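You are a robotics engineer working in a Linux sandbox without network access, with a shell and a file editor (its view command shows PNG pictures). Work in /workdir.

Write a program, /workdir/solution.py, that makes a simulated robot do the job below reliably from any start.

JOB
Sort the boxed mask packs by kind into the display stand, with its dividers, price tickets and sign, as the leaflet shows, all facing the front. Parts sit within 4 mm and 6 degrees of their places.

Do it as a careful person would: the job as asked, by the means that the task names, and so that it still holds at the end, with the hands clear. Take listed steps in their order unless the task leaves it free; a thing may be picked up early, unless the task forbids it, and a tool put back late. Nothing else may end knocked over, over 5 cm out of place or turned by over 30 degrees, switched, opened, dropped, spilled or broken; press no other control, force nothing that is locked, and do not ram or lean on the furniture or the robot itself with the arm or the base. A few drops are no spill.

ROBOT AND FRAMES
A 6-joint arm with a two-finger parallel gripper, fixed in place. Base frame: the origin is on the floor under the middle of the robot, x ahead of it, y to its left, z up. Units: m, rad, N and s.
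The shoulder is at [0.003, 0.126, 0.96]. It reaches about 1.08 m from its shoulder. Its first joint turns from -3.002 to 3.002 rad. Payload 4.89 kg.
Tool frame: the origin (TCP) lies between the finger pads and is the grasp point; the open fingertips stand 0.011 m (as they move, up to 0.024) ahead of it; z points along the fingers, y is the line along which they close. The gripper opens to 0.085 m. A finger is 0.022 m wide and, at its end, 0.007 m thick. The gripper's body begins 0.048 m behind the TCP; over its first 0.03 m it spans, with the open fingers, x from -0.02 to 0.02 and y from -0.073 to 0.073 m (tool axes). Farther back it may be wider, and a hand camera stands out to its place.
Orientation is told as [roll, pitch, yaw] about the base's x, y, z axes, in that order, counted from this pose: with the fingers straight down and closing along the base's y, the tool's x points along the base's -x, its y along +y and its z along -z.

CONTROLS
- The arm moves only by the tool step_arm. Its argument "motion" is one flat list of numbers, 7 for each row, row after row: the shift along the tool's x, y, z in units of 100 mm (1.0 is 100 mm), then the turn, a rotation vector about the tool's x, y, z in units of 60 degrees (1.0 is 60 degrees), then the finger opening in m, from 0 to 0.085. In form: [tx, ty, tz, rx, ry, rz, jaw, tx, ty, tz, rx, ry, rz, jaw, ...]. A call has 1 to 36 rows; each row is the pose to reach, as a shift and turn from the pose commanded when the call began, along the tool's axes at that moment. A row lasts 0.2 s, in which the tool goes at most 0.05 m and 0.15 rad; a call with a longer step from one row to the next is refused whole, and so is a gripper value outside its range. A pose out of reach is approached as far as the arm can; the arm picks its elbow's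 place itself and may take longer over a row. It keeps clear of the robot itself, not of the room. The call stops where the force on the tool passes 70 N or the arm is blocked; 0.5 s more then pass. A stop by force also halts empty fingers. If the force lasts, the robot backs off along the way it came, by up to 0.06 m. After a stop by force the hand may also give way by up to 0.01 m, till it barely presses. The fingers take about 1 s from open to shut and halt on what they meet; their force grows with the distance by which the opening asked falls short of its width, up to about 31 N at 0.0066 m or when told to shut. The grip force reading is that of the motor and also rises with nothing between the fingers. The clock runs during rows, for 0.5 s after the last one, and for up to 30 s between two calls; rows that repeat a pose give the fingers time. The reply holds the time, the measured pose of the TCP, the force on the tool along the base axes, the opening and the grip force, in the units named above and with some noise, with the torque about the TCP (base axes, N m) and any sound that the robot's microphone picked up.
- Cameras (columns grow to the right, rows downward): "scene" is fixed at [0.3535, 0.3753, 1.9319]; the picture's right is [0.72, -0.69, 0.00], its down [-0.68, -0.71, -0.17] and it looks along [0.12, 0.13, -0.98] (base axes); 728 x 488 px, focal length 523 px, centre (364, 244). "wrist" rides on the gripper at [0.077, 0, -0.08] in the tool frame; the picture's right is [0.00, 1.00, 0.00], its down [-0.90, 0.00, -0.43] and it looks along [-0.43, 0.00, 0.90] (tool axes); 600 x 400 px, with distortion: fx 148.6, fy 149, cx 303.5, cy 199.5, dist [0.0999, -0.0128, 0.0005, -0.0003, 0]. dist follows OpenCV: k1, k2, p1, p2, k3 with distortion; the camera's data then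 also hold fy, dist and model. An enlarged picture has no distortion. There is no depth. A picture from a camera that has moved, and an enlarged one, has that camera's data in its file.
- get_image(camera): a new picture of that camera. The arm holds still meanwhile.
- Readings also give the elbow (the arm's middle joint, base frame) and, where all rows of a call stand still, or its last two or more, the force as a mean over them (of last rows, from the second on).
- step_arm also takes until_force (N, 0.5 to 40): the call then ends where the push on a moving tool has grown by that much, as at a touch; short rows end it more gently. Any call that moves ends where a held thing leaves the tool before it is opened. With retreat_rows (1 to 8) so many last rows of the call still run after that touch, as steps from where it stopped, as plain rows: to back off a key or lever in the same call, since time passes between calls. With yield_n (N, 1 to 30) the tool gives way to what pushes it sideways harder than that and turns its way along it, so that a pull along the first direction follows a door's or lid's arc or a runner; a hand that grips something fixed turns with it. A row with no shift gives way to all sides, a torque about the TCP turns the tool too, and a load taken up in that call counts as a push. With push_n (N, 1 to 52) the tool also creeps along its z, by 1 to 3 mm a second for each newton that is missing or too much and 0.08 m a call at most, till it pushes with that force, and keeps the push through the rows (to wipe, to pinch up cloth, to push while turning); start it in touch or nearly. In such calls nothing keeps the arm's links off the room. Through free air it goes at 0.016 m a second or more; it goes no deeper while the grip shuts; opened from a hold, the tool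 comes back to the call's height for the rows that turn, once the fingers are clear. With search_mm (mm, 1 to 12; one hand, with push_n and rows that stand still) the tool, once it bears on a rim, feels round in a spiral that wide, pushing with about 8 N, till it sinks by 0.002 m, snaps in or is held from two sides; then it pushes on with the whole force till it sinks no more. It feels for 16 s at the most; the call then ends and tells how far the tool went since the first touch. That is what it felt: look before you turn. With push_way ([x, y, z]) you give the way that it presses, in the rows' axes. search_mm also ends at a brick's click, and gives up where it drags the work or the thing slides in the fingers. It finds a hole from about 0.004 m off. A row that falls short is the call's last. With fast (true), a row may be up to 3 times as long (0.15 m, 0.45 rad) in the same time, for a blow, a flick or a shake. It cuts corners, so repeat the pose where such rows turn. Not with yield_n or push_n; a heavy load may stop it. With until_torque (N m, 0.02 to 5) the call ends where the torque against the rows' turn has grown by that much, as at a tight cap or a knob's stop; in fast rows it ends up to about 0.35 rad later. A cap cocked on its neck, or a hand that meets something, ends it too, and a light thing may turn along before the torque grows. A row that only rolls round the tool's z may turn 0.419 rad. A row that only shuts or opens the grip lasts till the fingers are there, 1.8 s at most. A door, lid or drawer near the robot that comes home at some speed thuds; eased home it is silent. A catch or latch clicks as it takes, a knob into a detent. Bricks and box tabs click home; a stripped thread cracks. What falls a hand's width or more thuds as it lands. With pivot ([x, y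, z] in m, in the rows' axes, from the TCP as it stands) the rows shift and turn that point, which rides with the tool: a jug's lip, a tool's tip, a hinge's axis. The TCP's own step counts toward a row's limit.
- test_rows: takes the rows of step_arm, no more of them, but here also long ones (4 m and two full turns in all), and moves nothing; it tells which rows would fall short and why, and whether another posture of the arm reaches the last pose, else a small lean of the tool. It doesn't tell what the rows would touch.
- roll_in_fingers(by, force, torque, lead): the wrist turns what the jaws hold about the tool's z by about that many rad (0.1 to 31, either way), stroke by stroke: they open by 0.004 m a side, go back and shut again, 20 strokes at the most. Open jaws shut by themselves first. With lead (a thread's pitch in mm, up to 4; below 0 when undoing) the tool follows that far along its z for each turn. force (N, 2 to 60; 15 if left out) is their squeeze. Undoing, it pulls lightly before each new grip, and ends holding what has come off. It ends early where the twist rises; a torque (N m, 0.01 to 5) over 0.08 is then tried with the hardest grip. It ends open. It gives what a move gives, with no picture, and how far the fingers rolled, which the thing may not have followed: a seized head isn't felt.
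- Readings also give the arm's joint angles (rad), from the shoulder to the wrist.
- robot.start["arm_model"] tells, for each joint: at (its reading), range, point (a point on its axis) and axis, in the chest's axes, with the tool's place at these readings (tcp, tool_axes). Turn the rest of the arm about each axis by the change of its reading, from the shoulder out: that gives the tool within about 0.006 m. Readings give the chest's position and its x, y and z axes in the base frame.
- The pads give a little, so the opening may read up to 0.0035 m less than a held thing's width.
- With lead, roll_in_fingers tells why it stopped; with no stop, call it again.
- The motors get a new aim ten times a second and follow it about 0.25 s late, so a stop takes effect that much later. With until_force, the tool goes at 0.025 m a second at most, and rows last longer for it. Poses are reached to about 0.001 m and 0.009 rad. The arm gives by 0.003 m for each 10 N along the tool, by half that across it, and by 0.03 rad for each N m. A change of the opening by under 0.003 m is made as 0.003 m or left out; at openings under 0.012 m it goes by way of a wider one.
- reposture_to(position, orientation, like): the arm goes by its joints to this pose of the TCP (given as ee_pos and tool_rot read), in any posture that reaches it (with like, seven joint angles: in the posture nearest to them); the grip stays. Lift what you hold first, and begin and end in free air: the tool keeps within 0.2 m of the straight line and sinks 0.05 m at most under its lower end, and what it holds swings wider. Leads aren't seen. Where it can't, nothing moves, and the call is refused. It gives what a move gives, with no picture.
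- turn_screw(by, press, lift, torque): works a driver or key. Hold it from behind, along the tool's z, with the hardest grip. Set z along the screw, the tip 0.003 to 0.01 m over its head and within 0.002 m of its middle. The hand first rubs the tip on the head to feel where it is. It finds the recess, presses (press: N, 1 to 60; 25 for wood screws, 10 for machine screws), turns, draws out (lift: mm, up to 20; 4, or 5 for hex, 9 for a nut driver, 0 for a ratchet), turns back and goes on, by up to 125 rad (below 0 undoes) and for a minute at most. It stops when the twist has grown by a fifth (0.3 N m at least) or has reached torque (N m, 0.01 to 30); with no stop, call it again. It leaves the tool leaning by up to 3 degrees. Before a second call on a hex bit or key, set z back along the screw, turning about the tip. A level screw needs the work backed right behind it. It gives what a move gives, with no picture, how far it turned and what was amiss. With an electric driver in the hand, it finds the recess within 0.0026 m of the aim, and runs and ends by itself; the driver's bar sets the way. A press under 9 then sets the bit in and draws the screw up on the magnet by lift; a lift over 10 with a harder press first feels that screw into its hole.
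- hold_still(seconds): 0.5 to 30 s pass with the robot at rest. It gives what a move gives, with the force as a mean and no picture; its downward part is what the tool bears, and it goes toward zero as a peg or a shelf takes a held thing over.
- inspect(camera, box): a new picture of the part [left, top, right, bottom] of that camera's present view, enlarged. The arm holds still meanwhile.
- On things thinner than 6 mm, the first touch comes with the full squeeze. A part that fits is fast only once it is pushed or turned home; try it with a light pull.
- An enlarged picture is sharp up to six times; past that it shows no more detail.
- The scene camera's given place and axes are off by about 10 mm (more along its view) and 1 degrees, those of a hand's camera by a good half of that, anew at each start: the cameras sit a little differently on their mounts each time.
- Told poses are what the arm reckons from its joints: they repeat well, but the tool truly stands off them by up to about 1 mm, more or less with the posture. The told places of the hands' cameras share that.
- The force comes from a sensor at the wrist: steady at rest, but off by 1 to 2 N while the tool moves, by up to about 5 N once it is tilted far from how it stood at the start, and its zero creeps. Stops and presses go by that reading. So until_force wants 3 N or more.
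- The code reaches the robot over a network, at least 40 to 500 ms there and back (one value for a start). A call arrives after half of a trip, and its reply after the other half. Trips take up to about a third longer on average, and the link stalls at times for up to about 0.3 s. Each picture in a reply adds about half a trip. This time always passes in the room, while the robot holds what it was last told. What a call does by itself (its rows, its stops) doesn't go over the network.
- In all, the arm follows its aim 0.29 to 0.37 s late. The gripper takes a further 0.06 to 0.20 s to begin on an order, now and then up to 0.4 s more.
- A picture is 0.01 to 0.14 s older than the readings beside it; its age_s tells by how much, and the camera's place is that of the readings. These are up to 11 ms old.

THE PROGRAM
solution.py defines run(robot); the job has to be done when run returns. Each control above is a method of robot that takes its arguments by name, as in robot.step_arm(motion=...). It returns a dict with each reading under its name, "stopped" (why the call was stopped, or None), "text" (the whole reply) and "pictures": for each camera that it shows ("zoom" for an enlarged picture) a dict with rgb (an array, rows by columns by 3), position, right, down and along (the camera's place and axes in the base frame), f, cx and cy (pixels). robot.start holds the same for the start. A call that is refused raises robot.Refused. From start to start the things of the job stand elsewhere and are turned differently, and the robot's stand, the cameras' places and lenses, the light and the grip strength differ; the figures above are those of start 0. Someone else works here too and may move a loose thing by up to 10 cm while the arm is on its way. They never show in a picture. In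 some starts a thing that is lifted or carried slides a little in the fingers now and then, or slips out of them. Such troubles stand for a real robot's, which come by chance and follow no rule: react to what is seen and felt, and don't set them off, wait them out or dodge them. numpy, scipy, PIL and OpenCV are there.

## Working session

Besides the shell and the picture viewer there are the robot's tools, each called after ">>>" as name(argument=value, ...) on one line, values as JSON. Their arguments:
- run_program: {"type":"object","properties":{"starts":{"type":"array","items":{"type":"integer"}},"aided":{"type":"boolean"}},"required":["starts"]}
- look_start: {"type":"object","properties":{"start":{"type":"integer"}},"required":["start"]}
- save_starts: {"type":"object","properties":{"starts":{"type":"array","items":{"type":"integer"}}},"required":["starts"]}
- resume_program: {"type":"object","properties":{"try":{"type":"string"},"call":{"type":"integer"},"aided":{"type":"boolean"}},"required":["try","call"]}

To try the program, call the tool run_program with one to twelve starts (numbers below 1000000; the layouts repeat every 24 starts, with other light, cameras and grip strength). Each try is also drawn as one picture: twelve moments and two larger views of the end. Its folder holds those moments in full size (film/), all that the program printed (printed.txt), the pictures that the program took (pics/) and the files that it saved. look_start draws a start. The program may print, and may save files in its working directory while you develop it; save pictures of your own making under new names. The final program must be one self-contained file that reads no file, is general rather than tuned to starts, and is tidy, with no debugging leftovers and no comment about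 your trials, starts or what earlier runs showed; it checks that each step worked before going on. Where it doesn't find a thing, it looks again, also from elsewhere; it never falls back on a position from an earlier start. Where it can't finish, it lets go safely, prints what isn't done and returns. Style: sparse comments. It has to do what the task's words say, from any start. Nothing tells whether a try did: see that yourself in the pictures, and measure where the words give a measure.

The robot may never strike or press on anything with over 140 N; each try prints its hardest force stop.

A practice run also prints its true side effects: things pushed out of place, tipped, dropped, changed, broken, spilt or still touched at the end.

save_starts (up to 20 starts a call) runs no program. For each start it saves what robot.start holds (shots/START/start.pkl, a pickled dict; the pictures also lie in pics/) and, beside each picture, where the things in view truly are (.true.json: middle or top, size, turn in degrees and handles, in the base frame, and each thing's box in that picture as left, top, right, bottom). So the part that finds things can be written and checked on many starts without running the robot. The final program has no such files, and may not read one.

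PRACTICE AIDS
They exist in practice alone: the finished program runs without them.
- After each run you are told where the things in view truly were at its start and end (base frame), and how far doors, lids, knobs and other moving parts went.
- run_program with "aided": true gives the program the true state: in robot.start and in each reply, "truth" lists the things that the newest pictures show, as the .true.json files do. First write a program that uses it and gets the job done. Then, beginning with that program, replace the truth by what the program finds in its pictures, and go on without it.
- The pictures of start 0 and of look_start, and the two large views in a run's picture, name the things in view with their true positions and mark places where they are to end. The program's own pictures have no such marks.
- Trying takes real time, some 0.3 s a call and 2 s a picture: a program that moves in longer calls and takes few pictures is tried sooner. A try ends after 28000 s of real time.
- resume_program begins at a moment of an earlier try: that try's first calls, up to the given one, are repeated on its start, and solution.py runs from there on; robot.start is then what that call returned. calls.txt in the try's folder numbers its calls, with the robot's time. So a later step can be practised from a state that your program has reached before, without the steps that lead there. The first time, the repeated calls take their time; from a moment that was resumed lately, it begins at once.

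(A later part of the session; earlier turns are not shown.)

>>> run_program(starts=[0,1,3,8,9,10,11,12,13,17,22,23], aided=true)

```text
start 0: the program ran to its end; ended at 700 s after 274 calls; force stops 0; side effects: none; picture: runs/017_start0/film.png
truly, at the start (base frame, m): mask display stand middle [0.536, 0.712, 0.835], turned -44.0 degrees; lane divider middle [0.324, 0.654, 0.803], turned -134.0 degrees; lane divider middle [0.41, 0.57, 0.803], turned -134.0 degrees; lane divider middle [0.496, 0.486, 0.803], turned -134.0 degrees; black price ticket middle [0.415, 0.512, 0.769], turned -44.0 degrees; green price ticket middle [0.287, 0.638, 0.769], turned -44.0 degrees; white price ticket middle [0.48, 0.449, 0.769], turned -44.0 degrees; pink price ticket middle [0.351, 0.575, 0.769], turned -44.0 degrees; mask sign middle [0.437, 0.598, 0.791], turned -44.0 degrees; boxed kids mask pack middle [0.142, 0.817, 0.811], turned -53.0 degrees; boxed cloth mask pack middle [0.177, 0.842, 0.811], turned -53.0 degrees; boxed pale mask pack middle [0.211, 0.868, 0.811], turned -53.0 degrees; boxed cloth mask pack middle [0.246, 0.894, 0.811], turned 127.0 degrees; boxed kids mask pack middle [0.28, 0.919, 0.811], turned -53.0 degrees; boxed cloth mask pack middle [0.315, 0.945, 0.811], turned -53.0 degrees; boxed pink mask pack middle [0.629, 0.35, 0.811], turned -51.0 degrees
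truly, at the end (base frame, m): mask display stand middle [0.536, 0.712, 0.835], turned -44.0 degrees; lane divider middle [0.465, 0.784, 0.804], turned -44.0 degrees; lane divider middle [0.538, 0.714, 0.804], turned -44.0 degrees; lane divider middle [0.612, 0.643, 0.804], turned -44.0 degrees; black price ticket middle [0.37, 0.759, 0.772], turned -44.0 degrees; green price ticket middle [0.444, 0.689, 0.772], turned -44.0 degrees; white price ticket middle [0.517, 0.618, 0.772], turned -44.0 degrees; pink price ticket middle [0.59, 0.547, 0.772], turned -44.0 degrees; mask sign middle [0.593, 0.771, 0.947], turned -43.0 degrees; boxed kids mask pack middle [0.502, 0.749, 0.837], turned -44.0 degrees; boxed cloth mask pack middle [0.454, 0.848, 0.859], turned -44.0 degrees; boxed pale mask pack middle [0.577, 0.678, 0.837], turned -44.0 degrees; boxed cloth mask pack middle [0.402, 0.794, 0.815], turned -44.0 degrees; boxed kids mask pack middle [0.476, 0.722, 0.815], turned -44.0 degrees; boxed cloth mask pack middle [0.429, 0.821, 0.837], turned -44.0 degrees; boxed pink mask pack middle [0.675, 0.633, 0.859], turned -44.0 degrees
a divider is not where it was put
real 839s cpu 36s calls 274 views 73 robot time 699.8

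start 1: the program ran to its end; ended at 748 s after 266 calls; force stops 0; side effects: none; picture: runs/017_start1/film.png
truly, at the start (base frame, m): mask display stand middle [0.521, 0.551, 0.835], turned -45.0 degrees; lane divider middle [0.301, 0.493, 0.803], turned -132.0 degrees; lane divider middle [0.39, 0.413, 0.803], turned -132.0 degrees; lane divider middle [0.48, 0.333, 0.803], turned -132.0 degrees; black price ticket middle [0.399, 0.354, 0.769], turned -42.0 degrees; green price ticket middle [0.264, 0.474, 0.769], turned -42.0 degrees; white price ticket middle [0.466, 0.295, 0.769], turned -42.0 degrees; pink price ticket middle [0.331, 0.414, 0.769], turned -42.0 degrees; mask sign middle [0.416, 0.441, 0.791], turned -42.0 degrees; boxed kids mask pack middle [0.189, 0.623, 0.811], turned -31.0 degrees; boxed cloth mask pack middle [0.211, 0.66, 0.811], turned -31.0 degrees; boxed pale mask pack middle [0.233, 0.696, 0.811], turned -31.0 degrees; boxed cloth mask pack middle [0.255, 0.733, 0.811], turned 149.0 degrees; boxed kids mask pack middle [0.278, 0.77, 0.811], turned -31.0 degrees; boxed cloth mask pack middle [0.3, 0.807, 0.811], turned -31.0 degrees; boxed pink mask pack middle [0.647, 0.189, 0.811], turned -47.0 degrees
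truly, at the end (base frame, m): mask display stand middle [0.521, 0.551, 0.835], turned -45.0 degrees; lane divider middle [0.523, 0.553, 0.804], turned -44.0 degrees; lane divider middle [0.596, 0.482, 0.804], turned -45.0 degrees; lane divider middle [0.451, 0.625, 0.804], turned -45.0 degrees; black price ticket middle [0.355, 0.602, 0.772], turned -45.0 degrees; green price ticket middle [0.427, 0.53, 0.772], turned -45.0 degrees; white price ticket middle [0.5, 0.458, 0.772], turned -45.0 degrees; pink price ticket middle [0.573, 0.386, 0.772], turned -45.0 degrees; mask sign middle [0.579, 0.609, 0.947], turned -45.0 degrees; boxed kids mask pack middle [0.514, 0.615, 0.859], turned -45.0 degrees; boxed cloth mask pack middle [0.442, 0.689, 0.859], turned -45.0 degrees; boxed pale mask pack middle [0.586, 0.545, 0.859], turned -44.0 degrees; boxed cloth mask pack middle [0.387, 0.634, 0.815], turned -45.0 degrees; boxed kids mask pack middle [0.46, 0.562, 0.815], turned -45.0 degrees; boxed cloth mask pack middle [0.414, 0.66, 0.837], turned -45.0 degrees; boxed pink mask pack middle [0.658, 0.474, 0.859], turned -45.0 degrees
a ticket slipped out of the fingers
real 875s cpu 34s calls 266 views 72 robot time 746.8

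start 3: the program ran to its end; ended at 649 s after 277 calls; force stops 0; side effects: none; picture: runs/017_start3/film.png
truly, at the start (base frame, m): mask display stand middle [0.528, 0.602, 0.835], turned -42.0 degrees; lane divider middle [0.297, 0.562, 0.803], turned -135.0 degrees; lane divider middle [0.381, 0.476, 0.803], turned -135.0 degrees; lane divider middle [0.466, 0.391, 0.803], turned -135.0 degrees; black price ticket middle [0.386, 0.418, 0.769], turned -45.0 degrees; green price ticket middle [0.259, 0.546, 0.769], turned -45.0 degrees; white price ticket middle [0.449, 0.354, 0.769], turned -45.0 degrees; pink price ticket middle [0.323, 0.482, 0.769], turned -45.0 degrees; mask sign middle [0.408, 0.503, 0.791], turned -45.0 degrees; boxed kids mask pack middle [0.195, 0.713, 0.811], turned -38.0 degrees; boxed cloth mask pack middle [0.222, 0.747, 0.811], turned -38.0 degrees; boxed pale mask pack middle [0.249, 0.78, 0.811], turned -38.0 degrees; boxed cloth mask pack middle [0.276, 0.814, 0.811], turned 142.0 degrees; boxed kids mask pack middle [0.302, 0.848, 0.811], turned -38.0 degrees; boxed cloth mask pack middle [0.329, 0.881, 0.811], turned -38.0 degrees; boxed pink mask pack middle [0.62, 0.29, 0.811], turned -51.0 degrees
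truly, at the end (base frame, m): mask display stand middle [0.528, 0.602, 0.835], turned -42.0 degrees; lane divider middle [0.453, 0.673, 0.804], turned -42.0 degrees; lane divider middle [0.53, 0.605, 0.804], turned -42.0 degrees; lane divider middle [0.606, 0.537, 0.804], turned -42.0 degrees; black price ticket middle [0.359, 0.645, 0.772], turned -42.0 degrees; green price ticket middle [0.436, 0.577, 0.772], turned -42.0 degrees; white price ticket middle [0.512, 0.509, 0.772], turned -42.0 degrees; pink price ticket middle [0.587, 0.44, 0.772], turned -42.0 degrees; mask sign middle [0.583, 0.664, 0.947], turned -42.0 degrees; boxed kids mask pack middle [0.517, 0.668, 0.859], turned -42.0 degrees; boxed cloth mask pack middle [0.44, 0.736, 0.859], turned -42.0 degrees; boxed pale mask pack middle [0.592, 0.601, 0.859], turned -42.0 degrees; boxed cloth mask pack middle [0.39, 0.68, 0.815], turned -41.0 degrees; boxed kids mask pack middle [0.466, 0.611, 0.815], turned -42.0 degrees; boxed cloth mask pack middle [0.415, 0.709, 0.837], turned -42.0 degrees; boxed pink mask pack middle [0.669, 0.531, 0.859], turned -42.0 degrees
a divider slipped out of the fingers
real 803s cpu 34s calls 277 views 74 robot time 648.6

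start 8: the program ran to its end; ended at 718 s after 295 calls; force stops 0; side effects: md cloth1 broken; picture: runs/017_start8/film.png
truly, at the start (base frame, m): mask display stand middle [0.558, 0.585, 0.835], turned -46.0 degrees; lane divider middle [0.346, 0.537, 0.803], turned -135.0 degrees; lane divider middle [0.431, 0.453, 0.803], turned -135.0 degrees; lane divider middle [0.516, 0.368, 0.803], turned -135.0 degrees; black price ticket middle [0.436, 0.394, 0.769], turned -45.0 degrees; green price ticket middle [0.309, 0.521, 0.769], turned -45.0 degrees; white price ticket middle [0.5, 0.33, 0.769], turned -45.0 degrees; pink price ticket middle [0.373, 0.457, 0.769], turned -45.0 degrees; mask sign middle [0.458, 0.479, 0.791], turned -45.0 degrees; boxed kids mask pack middle [0.229, 0.682, 0.811], turned -39.0 degrees; boxed cloth mask pack middle [0.256, 0.715, 0.811], turned -39.0 degrees; boxed pale mask pack middle [0.283, 0.749, 0.811], turned -39.0 degrees; boxed cloth mask pack middle [0.31, 0.782, 0.811], turned 141.0 degrees; boxed kids mask pack middle [0.336, 0.816, 0.811], turned -39.0 degrees; boxed cloth mask pack middle [0.363, 0.85, 0.811], turned -39.0 degrees; boxed pink mask pack middle [0.652, 0.232, 0.811], turned -45.0 degrees
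truly, at the end (base frame, m): mask display stand middle [0.558, 0.585, 0.835], turned -46.0 degrees; lane divider middle [0.489, 0.66, 0.804], turned -45.0 degrees; lane divider middle [0.631, 0.514, 0.804], turned -45.0 degrees; lane divider middle [0.559, 0.588, 0.804], turned -46.0 degrees; black price ticket middle [0.393, 0.637, 0.772], turned -46.0 degrees; green price ticket middle [0.465, 0.564, 0.772], turned -45.0 degrees; white price ticket middle [0.537, 0.492, 0.772], turned -45.0 degrees; pink price ticket middle [0.608, 0.419, 0.772], turned -46.0 degrees; mask sign middle [0.616, 0.643, 0.947], turned -45.0 degrees; boxed kids mask pack middle [0.552, 0.65, 0.859], turned -45.0 degrees; boxed cloth mask pack middle [0.479, 0.724, 0.859], turned -45.0 degrees; boxed pale mask pack middle [0.623, 0.578, 0.859], turned -45.0 degrees; boxed cloth mask pack middle [0.425, 0.67, 0.815], turned -46.0 degrees; boxed kids mask pack middle [0.498, 0.597, 0.815], turned -45.0 degrees; boxed cloth mask pack middle [0.454, 0.697, 0.837], turned -45.0 degrees; boxed pink mask pack middle [0.694, 0.505, 0.859], turned -45.0 degrees
a pack has turned in the fingers
the arm was stopped on its way
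real 904s cpu 35s calls 295 views 80 robot time 717.3

start 9: the program ran to its end; ended at 631 s after 267 calls; force stops 0; side effects: none; picture: runs/017_start9/film.png
truly, at the start (base frame, m): mask display stand middle [0.451, 0.678, 0.835], turned -42.0 degrees; lane divider middle [0.231, 0.629, 0.803], turned -134.0 degrees; lane divider middle [0.317, 0.545, 0.803], turned -134.0 degrees; lane divider middle [0.403, 0.461, 0.803], turned -134.0 degrees; black price ticket middle [0.323, 0.486, 0.769], turned -44.0 degrees; green price ticket middle [0.194, 0.612, 0.769], turned -44.0 degrees; white price ticket middle [0.387, 0.424, 0.769], turned -44.0 degrees; pink price ticket middle [0.258, 0.549, 0.769], turned -44.0 degrees; mask sign middle [0.343, 0.572, 0.791], turned -44.0 degrees; boxed kids mask pack middle [0.132, 0.778, 0.811], turned -45.0 degrees; boxed cloth mask pack middle [0.163, 0.809, 0.811], turned -45.0 degrees; boxed pale mask pack middle [0.193, 0.839, 0.811], turned -45.0 degrees; boxed cloth mask pack middle [0.223, 0.87, 0.811], turned 135.0 degrees; boxed kids mask pack middle [0.254, 0.9, 0.811], turned -45.0 degrees; boxed cloth mask pack middle [0.284, 0.931, 0.811], turned -45.0 degrees; boxed pink mask pack middle [0.576, 0.344, 0.811], turned -36.0 degrees
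truly, at the end (base frame, m): mask display stand middle [0.451, 0.678, 0.835], turned -42.0 degrees; lane divider middle [0.377, 0.749, 0.804], turned -43.0 degrees; lane divider middle [0.452, 0.68, 0.804], turned -43.0 degrees; lane divider middle [0.529, 0.612, 0.804], turned -43.0 degrees; black price ticket middle [0.282, 0.722, 0.772], turned -43.0 degrees; green price ticket middle [0.358, 0.653, 0.772], turned -42.0 degrees; white price ticket middle [0.433, 0.584, 0.772], turned -42.0 degrees; pink price ticket middle [0.508, 0.515, 0.772], turned -42.0 degrees; mask sign middle [0.506, 0.738, 0.947], turned -43.0 degrees; boxed kids mask pack middle [0.415, 0.715, 0.837], turned -43.0 degrees; boxed cloth mask pack middle [0.365, 0.812, 0.859], turned -43.0 degrees; boxed pale mask pack middle [0.491, 0.645, 0.837], turned -43.0 degrees; boxed cloth mask pack middle [0.313, 0.756, 0.815], turned -43.0 degrees; boxed kids mask pack middle [0.389, 0.686, 0.815], turned -43.0 degrees; boxed cloth mask pack middle [0.339, 0.782, 0.837], turned -43.0 degrees; boxed pink mask pack middle [0.592, 0.605, 0.859], turned -43.0 degrees
real 806s cpu 34s calls 267 views 71 robot time 631.2

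start 10: the program ran to its end; ended at 824 s after 303 calls; force stops 0; side effects: none; picture: runs/017_start10/film.png
truly, at the start (base frame, m): mask display stand middle [0.537, 0.635, 0.835], turned -52.0 degrees; lane divider middle [0.311, 0.562, 0.803], turned -136.0 degrees; lane divider middle [0.394, 0.475, 0.803], turned -136.0 degrees; lane divider middle [0.477, 0.389, 0.803], turned -136.0 degrees; black price ticket middle [0.397, 0.417, 0.769], turned -46.0 degrees; green price ticket middle [0.273, 0.547, 0.769], turned -46.0 degrees; white price ticket middle [0.459, 0.352, 0.769], turned -46.0 degrees; pink price ticket middle [0.335, 0.482, 0.769], turned -46.0 degrees; mask sign middle [0.421, 0.502, 0.791], turned -46.0 degrees; boxed kids mask pack middle [0.187, 0.714, 0.811], turned -35.0 degrees; boxed cloth mask pack middle [0.211, 0.749, 0.811], turned -35.0 degrees; boxed pale mask pack middle [0.236, 0.784, 0.811], turned -35.0 degrees; boxed cloth mask pack middle [0.26, 0.82, 0.811], turned 145.0 degrees; boxed kids mask pack middle [0.285, 0.855, 0.811], turned -35.0 degrees; boxed cloth mask pack middle [0.309, 0.891, 0.811], turned -35.0 degrees; boxed pink mask pack middle [0.64, 0.268, 0.811], turned -37.0 degrees
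truly, at the end (base frame, m): mask display stand middle [0.537, 0.635, 0.835], turned -52.0 degrees; lane divider middle [0.477, 0.718, 0.804], turned -52.0 degrees; lane divider middle [0.54, 0.637, 0.804], turned -52.0 degrees; lane divider middle [0.602, 0.556, 0.804], turned -52.0 degrees; black price ticket middle [0.378, 0.706, 0.772], turned -52.0 degrees; green price ticket middle [0.442, 0.625, 0.772], turned -52.0 degrees; white price ticket middle [0.505, 0.546, 0.772], turned -52.0 degrees; pink price ticket middle [0.567, 0.465, 0.772], turned -52.0 degrees; mask sign middle [0.601, 0.686, 0.947], turned -51.0 degrees; boxed kids mask pack middle [0.538, 0.701, 0.859], turned -52.0 degrees; boxed cloth mask pack middle [0.475, 0.781, 0.859], turned -52.0 degrees; boxed pale mask pack middle [0.601, 0.62, 0.859], turned -52.0 degrees; boxed cloth mask pack middle [0.415, 0.734, 0.815], turned -52.0 degrees; boxed kids mask pack middle [0.478, 0.653, 0.815], turned -52.0 degrees; boxed cloth mask pack middle [0.446, 0.758, 0.837], turned -52.0 degrees; boxed pink mask pack middle [0.662, 0.541, 0.859], turned -52.0 degrees
a divider slipped out of the fingers
a divider is not where it was put
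the fingers met something on the way to a divider
the fingers met something on the way to a divider
the fingers met something on the way to a divider
the fingers met something on the way to a divider
the fingers met something on the way to a divider
the fingers met something on the way to a divider
the fingers met something on the way to a divider
GAVE UP: divider divider
the arm was stopped on its way
real 960s cpu 37s calls 303 views 82 robot time 823.0

start 11: the program ran to its end; ended at 690 s after 290 calls; force stops 0; side effects: none; picture: runs/017_start11/film.png
truly, at the start (base frame, m): mask display stand middle [0.585, 0.595, 0.835], turned -40.0 degrees; lane divider middle [0.356, 0.54, 0.803], turned -132.0 degrees; lane divider middle [0.445, 0.46, 0.803], turned -132.0 degrees; lane divider middle [0.534, 0.38, 0.803], turned -132.0 degrees; black price ticket middle [0.453, 0.402, 0.769], turned -42.0 degrees; green price ticket middle [0.319, 0.522, 0.769], turned -42.0 degrees; white price ticket middle [0.52, 0.341, 0.769], turned -42.0 degrees; pink price ticket middle [0.386, 0.462, 0.769], turned -42.0 degrees; mask sign middle [0.47, 0.488, 0.791], turned -42.0 degrees; boxed kids mask pack middle [0.197, 0.678, 0.811], turned -41.0 degrees; boxed cloth mask pack middle [0.225, 0.711, 0.811], turned -41.0 degrees; boxed pale mask pack middle [0.253, 0.743, 0.811], turned -41.0 degrees; boxed cloth mask pack middle [0.281, 0.776, 0.811], turned 139.0 degrees; boxed kids mask pack middle [0.309, 0.808, 0.811], turned -41.0 degrees; boxed cloth mask pack middle [0.337, 0.841, 0.811], turned -41.0 degrees; boxed pink mask pack middle [0.652, 0.238, 0.811], turned -42.0 degrees
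truly, at the end (base frame, m): mask display stand middle [0.585, 0.595, 0.835], turned -40.0 degrees; lane divider middle [0.586, 0.597, 0.804], turned -40.0 degrees; lane divider middle [0.664, 0.532, 0.804], turned -40.0 degrees; lane divider middle [0.509, 0.664, 0.831], turned -40.0 degrees; black price ticket middle [0.414, 0.63, 0.772], turned -40.0 degrees; green price ticket middle [0.493, 0.566, 0.772], turned -40.0 degrees; white price ticket middle [0.572, 0.5, 0.772], turned -40.0 degrees; pink price ticket middle [0.65, 0.435, 0.772], turned -40.0 degrees; mask sign middle [0.637, 0.657, 0.947], turned -40.0 degrees; boxed kids mask pack middle [0.573, 0.658, 0.859], turned -40.0 degrees; boxed cloth mask pack middle [0.493, 0.723, 0.859], turned -40.0 degrees; boxed pale mask pack middle [0.649, 0.593, 0.859], turned -40.0 degrees; boxed cloth mask pack middle [0.444, 0.666, 0.815], turned -40.0 degrees; boxed kids mask pack middle [0.523, 0.6, 0.815], turned -40.0 degrees; boxed cloth mask pack middle [0.469, 0.696, 0.837], turned -40.0 degrees; boxed pink mask pack middle [0.729, 0.528, 0.859], turned -40.0 degrees
a divider is not where it was put
LOST lane divider stand frame [-102.    5.   91.] from drop [ 1. -6. 91.] yaw 0 tilt 5
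a divider is not to be seen
LOST lane divider stand frame [-101.    5.   91.] from drop [ 1. -6. 91.] yaw 0 tilt 5
a divider is not to be seen
LOST lane divider stand frame [-101.    5.   91.] from drop [ 1. -6. 91.] yaw 0 tilt 5
a divider is not to be seen
LOST lane divider stand frame [-101.    5.   91.] from drop [ 1. -6. 91.] yaw 0 tilt 5
a divider is not to be seen
LOST lane divider stand frame [-102.    5.   91.] from drop [ 1. -6. 91.] yaw 0 tilt 5
a divider is not to be seen
LOST lane divider stand frame [-102.    5.   91.] from drop [ 1. -6. 91.] yaw 0 tilt 5
a divider is not to be seen
GAVE UP: divider divider
real 837s cpu 37s calls 290 views 83 robot time 689.9

start 12: the program ran to its end; ended at 639 s after 267 calls; force stops 0; side effects: none; picture: runs/017_start12/film.png
truly, at the start (base frame, m): mask display stand middle [0.535, 0.603, 0.835], turned -45.0 degrees; lane divider middle [0.325, 0.585, 0.803], turned -136.0 degrees; lane divider middle [0.409, 0.5, 0.803], turned -136.0 degrees; lane divider middle [0.493, 0.414, 0.803], turned -136.0 degrees; black price ticket middle [0.413, 0.441, 0.769], turned -46.0 degrees; green price ticket middle [0.288, 0.569, 0.769], turned -46.0 degrees; white price ticket middle [0.476, 0.377, 0.769], turned -46.0 degrees; pink price ticket middle [0.351, 0.505, 0.769], turned -46.0 degrees; mask sign middle [0.436, 0.526, 0.791], turned -46.0 degrees; boxed kids mask pack middle [0.169, 0.73, 0.811], turned -45.0 degrees; boxed cloth mask pack middle [0.2, 0.76, 0.811], turned -45.0 degrees; boxed pale mask pack middle [0.23, 0.79, 0.811], turned -45.0 degrees; boxed cloth mask pack middle [0.261, 0.82, 0.811], turned 135.0 degrees; boxed kids mask pack middle [0.292, 0.85,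 0.811], turned -45.0 degrees; boxed cloth mask pack middle [0.322, 0.88, 0.811], turned -45.0 degrees; boxed pink mask pack middle [0.657, 0.266, 0.811], turned -38.0 degrees
truly, at the end (base frame, m): mask display stand middle [0.535, 0.603, 0.835], turned -45.0 degrees; lane divider middle [0.464, 0.676, 0.804], turned -45.0 degrees; lane divider middle [0.536, 0.604, 0.804], turned -45.0 degrees; lane divider middle [0.609, 0.533, 0.804], turned -45.0 degrees; black price ticket middle [0.368, 0.653, 0.772], turned -45.0 degrees; green price ticket middle [0.441, 0.58, 0.772], turned -45.0 degrees; white price ticket middle [0.513, 0.509, 0.772], turned -45.0 degrees; pink price ticket middle [0.586, 0.437, 0.772], turned -45.0 degrees; mask sign middle [0.593, 0.66, 0.947], turned -45.0 degrees; boxed kids mask pack middle [0.528, 0.667, 0.859], turned -45.0 degrees; boxed cloth mask pack middle [0.456, 0.739, 0.859], turned -45.0 degrees; boxed pale mask pack middle [0.601, 0.596, 0.859], turned -45.0 degrees; boxed cloth mask pack middle [0.402, 0.686, 0.815], turned -45.0 degrees; boxed kids mask pack middle [0.474, 0.614, 0.815], turned -45.0 degrees; boxed cloth mask pack middle [0.428, 0.712, 0.837], turned -46.0 degrees; boxed pink mask pack middle [0.673, 0.524, 0.859], turned -45.0 degrees
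real 798s cpu 33s calls 267 views 71 robot time 638.4

start 13: the program ran to its end; ended at 673 s after 278 calls; force stops 0; side effects: none; picture: runs/017_start13/film.png
truly, at the start (base frame, m): mask display stand middle [0.463, 0.689, 0.835], turned -48.0 degrees; lane divider middle [0.247, 0.648, 0.803], turned -136.0 degrees; lane divider middle [0.331, 0.563, 0.803], turned -136.0 degrees; lane divider middle [0.415, 0.477, 0.803], turned -136.0 degrees; black price ticket middle [0.335, 0.504, 0.769], turned -46.0 degrees; green price ticket middle [0.21, 0.632, 0.769], turned -46.0 degrees; white price ticket middle [0.398, 0.44, 0.769], turned -46.0 degrees; pink price ticket middle [0.273, 0.568, 0.769], turned -46.0 degrees; mask sign middle [0.358, 0.589, 0.791], turned -46.0 degrees; boxed kids mask pack middle [0.095, 0.788, 0.811], turned -41.0 degrees; boxed cloth mask pack middle [0.124, 0.82, 0.811], turned -41.0 degrees; boxed pale mask pack middle [0.152, 0.853, 0.811], turned -41.0 degrees; boxed cloth mask pack middle [0.18, 0.885, 0.811], turned 139.0 degrees; boxed kids mask pack middle [0.209, 0.917, 0.811], turned -41.0 degrees; boxed cloth mask pack middle [0.237, 0.949, 0.811], turned -41.0 degrees; boxed pink mask pack middle [0.562, 0.337, 0.811], turned -39.0 degrees
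truly, at the end (base frame, m): mask display stand middle [0.463, 0.689, 0.835], turned -48.0 degrees; lane divider middle [0.397, 0.767, 0.804], turned -48.0 degrees; lane divider middle [0.465, 0.691, 0.804], turned -48.0 degrees; lane divider middle [0.534, 0.616, 0.804], turned -48.0 degrees; black price ticket middle [0.3, 0.748, 0.772], turned -48.0 degrees; green price ticket middle [0.368, 0.672, 0.772], turned -48.0 degrees; white price ticket middle [0.437, 0.597, 0.772], turned -48.0 degrees; pink price ticket middle [0.505, 0.521, 0.772], turned -48.0 degrees; mask sign middle [0.524, 0.744, 0.947], turned -48.0 degrees; boxed kids mask pack middle [0.432, 0.728, 0.837], turned -48.0 degrees; boxed cloth mask pack middle [0.39, 0.83, 0.859], turned -48.0 degrees; boxed pale mask pack middle [0.501, 0.652, 0.837], turned -48.0 degrees; boxed cloth mask pack middle [0.334, 0.779, 0.815], turned -48.0 degrees; boxed kids mask pack middle [0.402, 0.703, 0.815], turned -48.0 degrees; boxed cloth mask pack middle [0.362, 0.804, 0.837], turned -48.0 degrees; boxed pink mask pack middle [0.597, 0.604, 0.859], turned -48.0 degrees
a sign slipped out of the fingers
real 833s cpu 35s calls 278 views 74 robot time 672.2

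start 17: the program ran to its end; ended at 766 s after 316 calls; force stops 0; side effects: none; picture: runs/017_start17/film.png
truly, at the start (base frame, m): mask display stand middle [0.441, 0.755, 0.835], turned -50.0 degrees; lane divider middle [0.198, 0.674, 0.803], turned -134.0 degrees; lane divider middle [0.284, 0.59, 0.803], turned -134.0 degrees; lane divider middle [0.371, 0.507, 0.803], turned -134.0 degrees; black price ticket middle [0.29, 0.532, 0.769], turned -44.0 degrees; green price ticket middle [0.161, 0.657, 0.769], turned -44.0 degrees; white price ticket middle [0.355, 0.469, 0.769], turned -44.0 degrees; pink price ticket middle [0.225, 0.594, 0.769], turned -44.0 degrees; mask sign middle [0.311, 0.618, 0.791], turned -44.0 degrees; boxed kids mask pack middle [0.076, 0.818, 0.811], turned -38.0 degrees; boxed cloth mask pack middle [0.103, 0.852, 0.811], turned -38.0 degrees; boxed pale mask pack middle [0.129, 0.885, 0.811], turned -38.0 degrees; boxed cloth mask pack middle [0.156, 0.919, 0.811], turned 142.0 degrees; boxed kids mask pack middle [0.183, 0.953, 0.811], turned -38.0 degrees; boxed cloth mask pack middle [0.209, 0.986, 0.811], turned -38.0 degrees; boxed pink mask pack middle [0.5, 0.406, 0.811], turned -56.0 degrees
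truly, at the end (base frame, m): mask display stand middle [0.441, 0.755, 0.835], turned -50.0 degrees; lane divider middle [0.377, 0.835, 0.804], turned -50.0 degrees; lane divider middle [0.443, 0.758, 0.804], turned -50.0 degrees; lane divider middle [0.509, 0.68, 0.804], turned -50.0 degrees; black price ticket middle [0.28, 0.82, 0.772], turned -49.0 degrees; green price ticket middle [0.346, 0.742, 0.772], turned -50.0 degrees; white price ticket middle [0.412, 0.665, 0.772], turned -50.0 degrees; pink price ticket middle [0.478, 0.587, 0.772], turned -50.0 degrees; mask sign middle [0.503, 0.808, 0.947], turned -50.0 degrees; boxed kids mask pack middle [0.411, 0.796, 0.837], turned -50.0 degrees; boxed cloth mask pack middle [0.344, 0.872, 0.837], turned -50.0 degrees; boxed pale mask pack middle [0.476, 0.72, 0.837], turned -50.0 degrees; boxed cloth mask pack middle [0.375, 0.897, 0.859], turned -50.0 degrees; boxed kids mask pack middle [0.183, 0.953, 0.811], turned -38.0 degrees; boxed cloth mask pack middle [0.315, 0.848, 0.815], turned -50.0 degrees; boxed pink mask pack middle [0.571, 0.665, 0.859], turned -50.0 degrees
a divider is not where it was put
a pack is not where it was
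a pack is not where it was
a pack is not where it was
a pack is not where it was
a pack is not where it was
a pack is not where it was
a pack is not where it was
GAVE UP: pack kids
real 907s cpu 41s calls 316 views 92 robot time 765.9

start 22: the program ran to its end; ended at 660 s after 278 calls; force stops 0; side effects: none; picture: runs/017_start22/film.png
truly, at the start (base frame, m): mask display stand middle [0.583, 0.662, 0.835], turned -46.0 degrees; lane divider middle [0.346, 0.606, 0.803], turned -131.0 degrees; lane divider middle [0.436, 0.527, 0.803], turned -131.0 degrees; lane divider middle [0.527, 0.448, 0.803], turned -131.0 degrees; black price ticket middle [0.445, 0.469, 0.769], turned -41.0 degrees; green price ticket middle [0.31, 0.587, 0.769], turned -41.0 degrees; white price ticket middle [0.513, 0.41, 0.769], turned -41.0 degrees; pink price ticket middle [0.378, 0.528, 0.769], turned -41.0 degrees; mask sign middle [0.461, 0.556, 0.791], turned -41.0 degrees; boxed kids mask pack middle [0.211, 0.737, 0.811], turned -43.0 degrees; boxed cloth mask pack middle [0.24, 0.769, 0.811], turned -43.0 degrees; boxed pale mask pack middle [0.27, 0.8, 0.811], turned -43.0 degrees; boxed cloth mask pack middle [0.3, 0.831, 0.811], turned 137.0 degrees; boxed kids mask pack middle [0.329, 0.862, 0.811], turned -43.0 degrees; boxed cloth mask pack middle [0.359, 0.893, 0.811], turned -43.0 degrees; boxed pink mask pack middle [0.645, 0.328, 0.811], turned -50.0 degrees
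truly, at the end (base frame, m): mask display stand middle [0.583, 0.662, 0.835], turned -46.0 degrees; lane divider middle [0.514, 0.737, 0.804], turned -47.0 degrees; lane divider middle [0.655, 0.59, 0.804], turned -46.0 degrees; lane divider middle [0.585, 0.665, 0.804], turned -46.0 degrees; black price ticket middle [0.418, 0.716, 0.772], turned -46.0 degrees; green price ticket middle [0.488, 0.642, 0.772], turned -46.0 degrees; white price ticket middle [0.559, 0.569, 0.772], turned -46.0 degrees; pink price ticket middle [0.63, 0.496, 0.772], turned -46.0 degrees; mask sign middle [0.642, 0.718, 0.947], turned -46.0 degrees; boxed kids mask pack middle [0.577, 0.727, 0.859], turned -46.0 degrees; boxed cloth mask pack middle [0.504, 0.8, 0.859], turned -46.0 degrees; boxed pale mask pack middle [0.648, 0.654, 0.859], turned -46.0 degrees; boxed cloth mask pack middle [0.451, 0.747, 0.815], turned -47.0 degrees; boxed kids mask pack middle [0.522, 0.674, 0.815], turned -46.0 degrees; boxed cloth mask pack middle [0.478, 0.774, 0.837], turned -47.0 degrees; boxed pink mask pack middle [0.719, 0.58, 0.859], turned -47.0 degrees
a divider is not where it was put
a divider is not where it was put
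real 818s cpu 35s calls 278 views 75 robot time 659.5

start 23: the program ran to its end; ended at 2 s after 1 calls; force stops 0; side effects: none; picture: runs/017_start23/film.png
truly, at the start (base frame, m): mask display stand middle [0.442, 0.546, 0.835], turned -44.0 degrees; lane divider middle [0.24, 0.502, 0.803], turned -135.0 degrees; lane divider middle [0.325, 0.417, 0.803], turned -135.0 degrees; lane divider middle [0.41, 0.332, 0.803], turned -135.0 degrees; black price ticket middle [0.33, 0.359, 0.769], turned -45.0 degrees; green price ticket middle [0.203, 0.486, 0.769], turned -45.0 degrees; white price ticket middle [0.394, 0.295, 0.769], turned -45.0 degrees; pink price ticket middle [0.267, 0.422, 0.769], turned -45.0 degrees; mask sign middle [0.352, 0.444, 0.791], turned -45.0 degrees; boxed kids mask pack middle [0.087, 0.684, 0.811], turned -60.0 degrees; boxed cloth mask pack middle [0.124, 0.706, 0.811], turned -60.0 degrees; boxed pale mask pack middle [0.161, 0.727, 0.811], turned -60.0 degrees; boxed cloth mask pack middle [0.198, 0.749, 0.811], turned 120.0 degrees; boxed kids mask pack middle [0.236, 0.77, 0.811], turned -60.0 degrees; boxed cloth mask pack middle [0.273, 0.792, 0.811], turned -60.0 degrees; boxed pink mask pack middle [0.542, 0.209, 0.811], turned -41.0 degrees
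truly, at the end (base frame, m): mask display stand middle [0.442, 0.546, 0.835], turned -44.0 degrees; lane divider middle [0.24, 0.502, 0.803], turned -135.0 degrees; lane divider middle [0.325, 0.417, 0.803], turned -135.0 degrees; lane divider middle [0.41, 0.332, 0.803], turned -135.0 degrees; black price ticket middle [0.33, 0.359, 0.769], turned -45.0 degrees; green price ticket middle [0.203, 0.486, 0.769], turned -45.0 degrees; white price ticket middle [0.394, 0.295, 0.769], turned -45.0 degrees; pink price ticket middle [0.267, 0.422, 0.769], turned -45.0 degrees; mask sign middle [0.352, 0.444, 0.791], turned -45.0 degrees; boxed kids mask pack middle [0.087, 0.684, 0.811], turned -60.0 degrees; boxed cloth mask pack middle [0.124, 0.706, 0.811], turned -60.0 degrees; boxed pale mask pack middle [0.161, 0.727, 0.811], turned -60.0 degrees; boxed cloth mask pack middle [0.198, 0.749, 0.811], turned 120.0 degrees; boxed kids mask pack middle [0.236, 0.77, 0.811], turned -60.0 degrees; boxed cloth mask pack middle [0.273, 0.792, 0.811], turned -60.0 degrees; boxed pink mask pack middle [0.542, 0.209, 0.811], turned -41.0 degrees
^^^^^^^^^^^^^^^^^
  File "solution.py", line 856, in fly
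    self.go(self.arm.flight(goal, self.outline()))
    ~~~~~~~^^^^^^^^^^^^^^^^^^^^^^^^^^^^^^^^^^^^^^^
  File "solution.py", line 847, in go
    raise Trouble("the arm was stopped on its way")
<run_path>.Trouble: the arm was stopped on its way

real 3s cpu 0s calls 1 views 0 robot time 2.1
```

```bash
cd /workdir && ls && ls dev && wc -l dev/p*.py dev/dbg.py && cat dev/build.sh
```

```text
__pycache__
dev
pics
runs
shots
solution.py
start0
tmp
build.sh
calls.py
dbg.py
fitmodel.py
geo.py
held.py
layouts.pkl
odd.py
old
ov.py
p1_geo.py
p2_see.py
p3_arm.py
p4_job.py
q.npy
slips.py
t_face.py
t_flat.py
t_hold.py
t_paint.py
t_plan.py
t_prof.py
t_scene.py
t_sees.py
t_why.py
x_grip.py
x_reach.py
  237 dev/p1_geo.py
  363 dev/p2_see.py
  151 dev/p3_arm.py
  474 dev/p4_job.py
   78 dev/dbg.py
 1303 total
#!/bin/bash
cd /workdir; cat dev/p1_geo.py dev/p2_see.py dev/p3_arm.py dev/p4_job.py > solution.py
for x in "$@"; do [ "$x" = debug ] && x=dev/dbg.py; cat $x >> solution.py; done
python -m py_compile solution.py && wc -l solution.py
```

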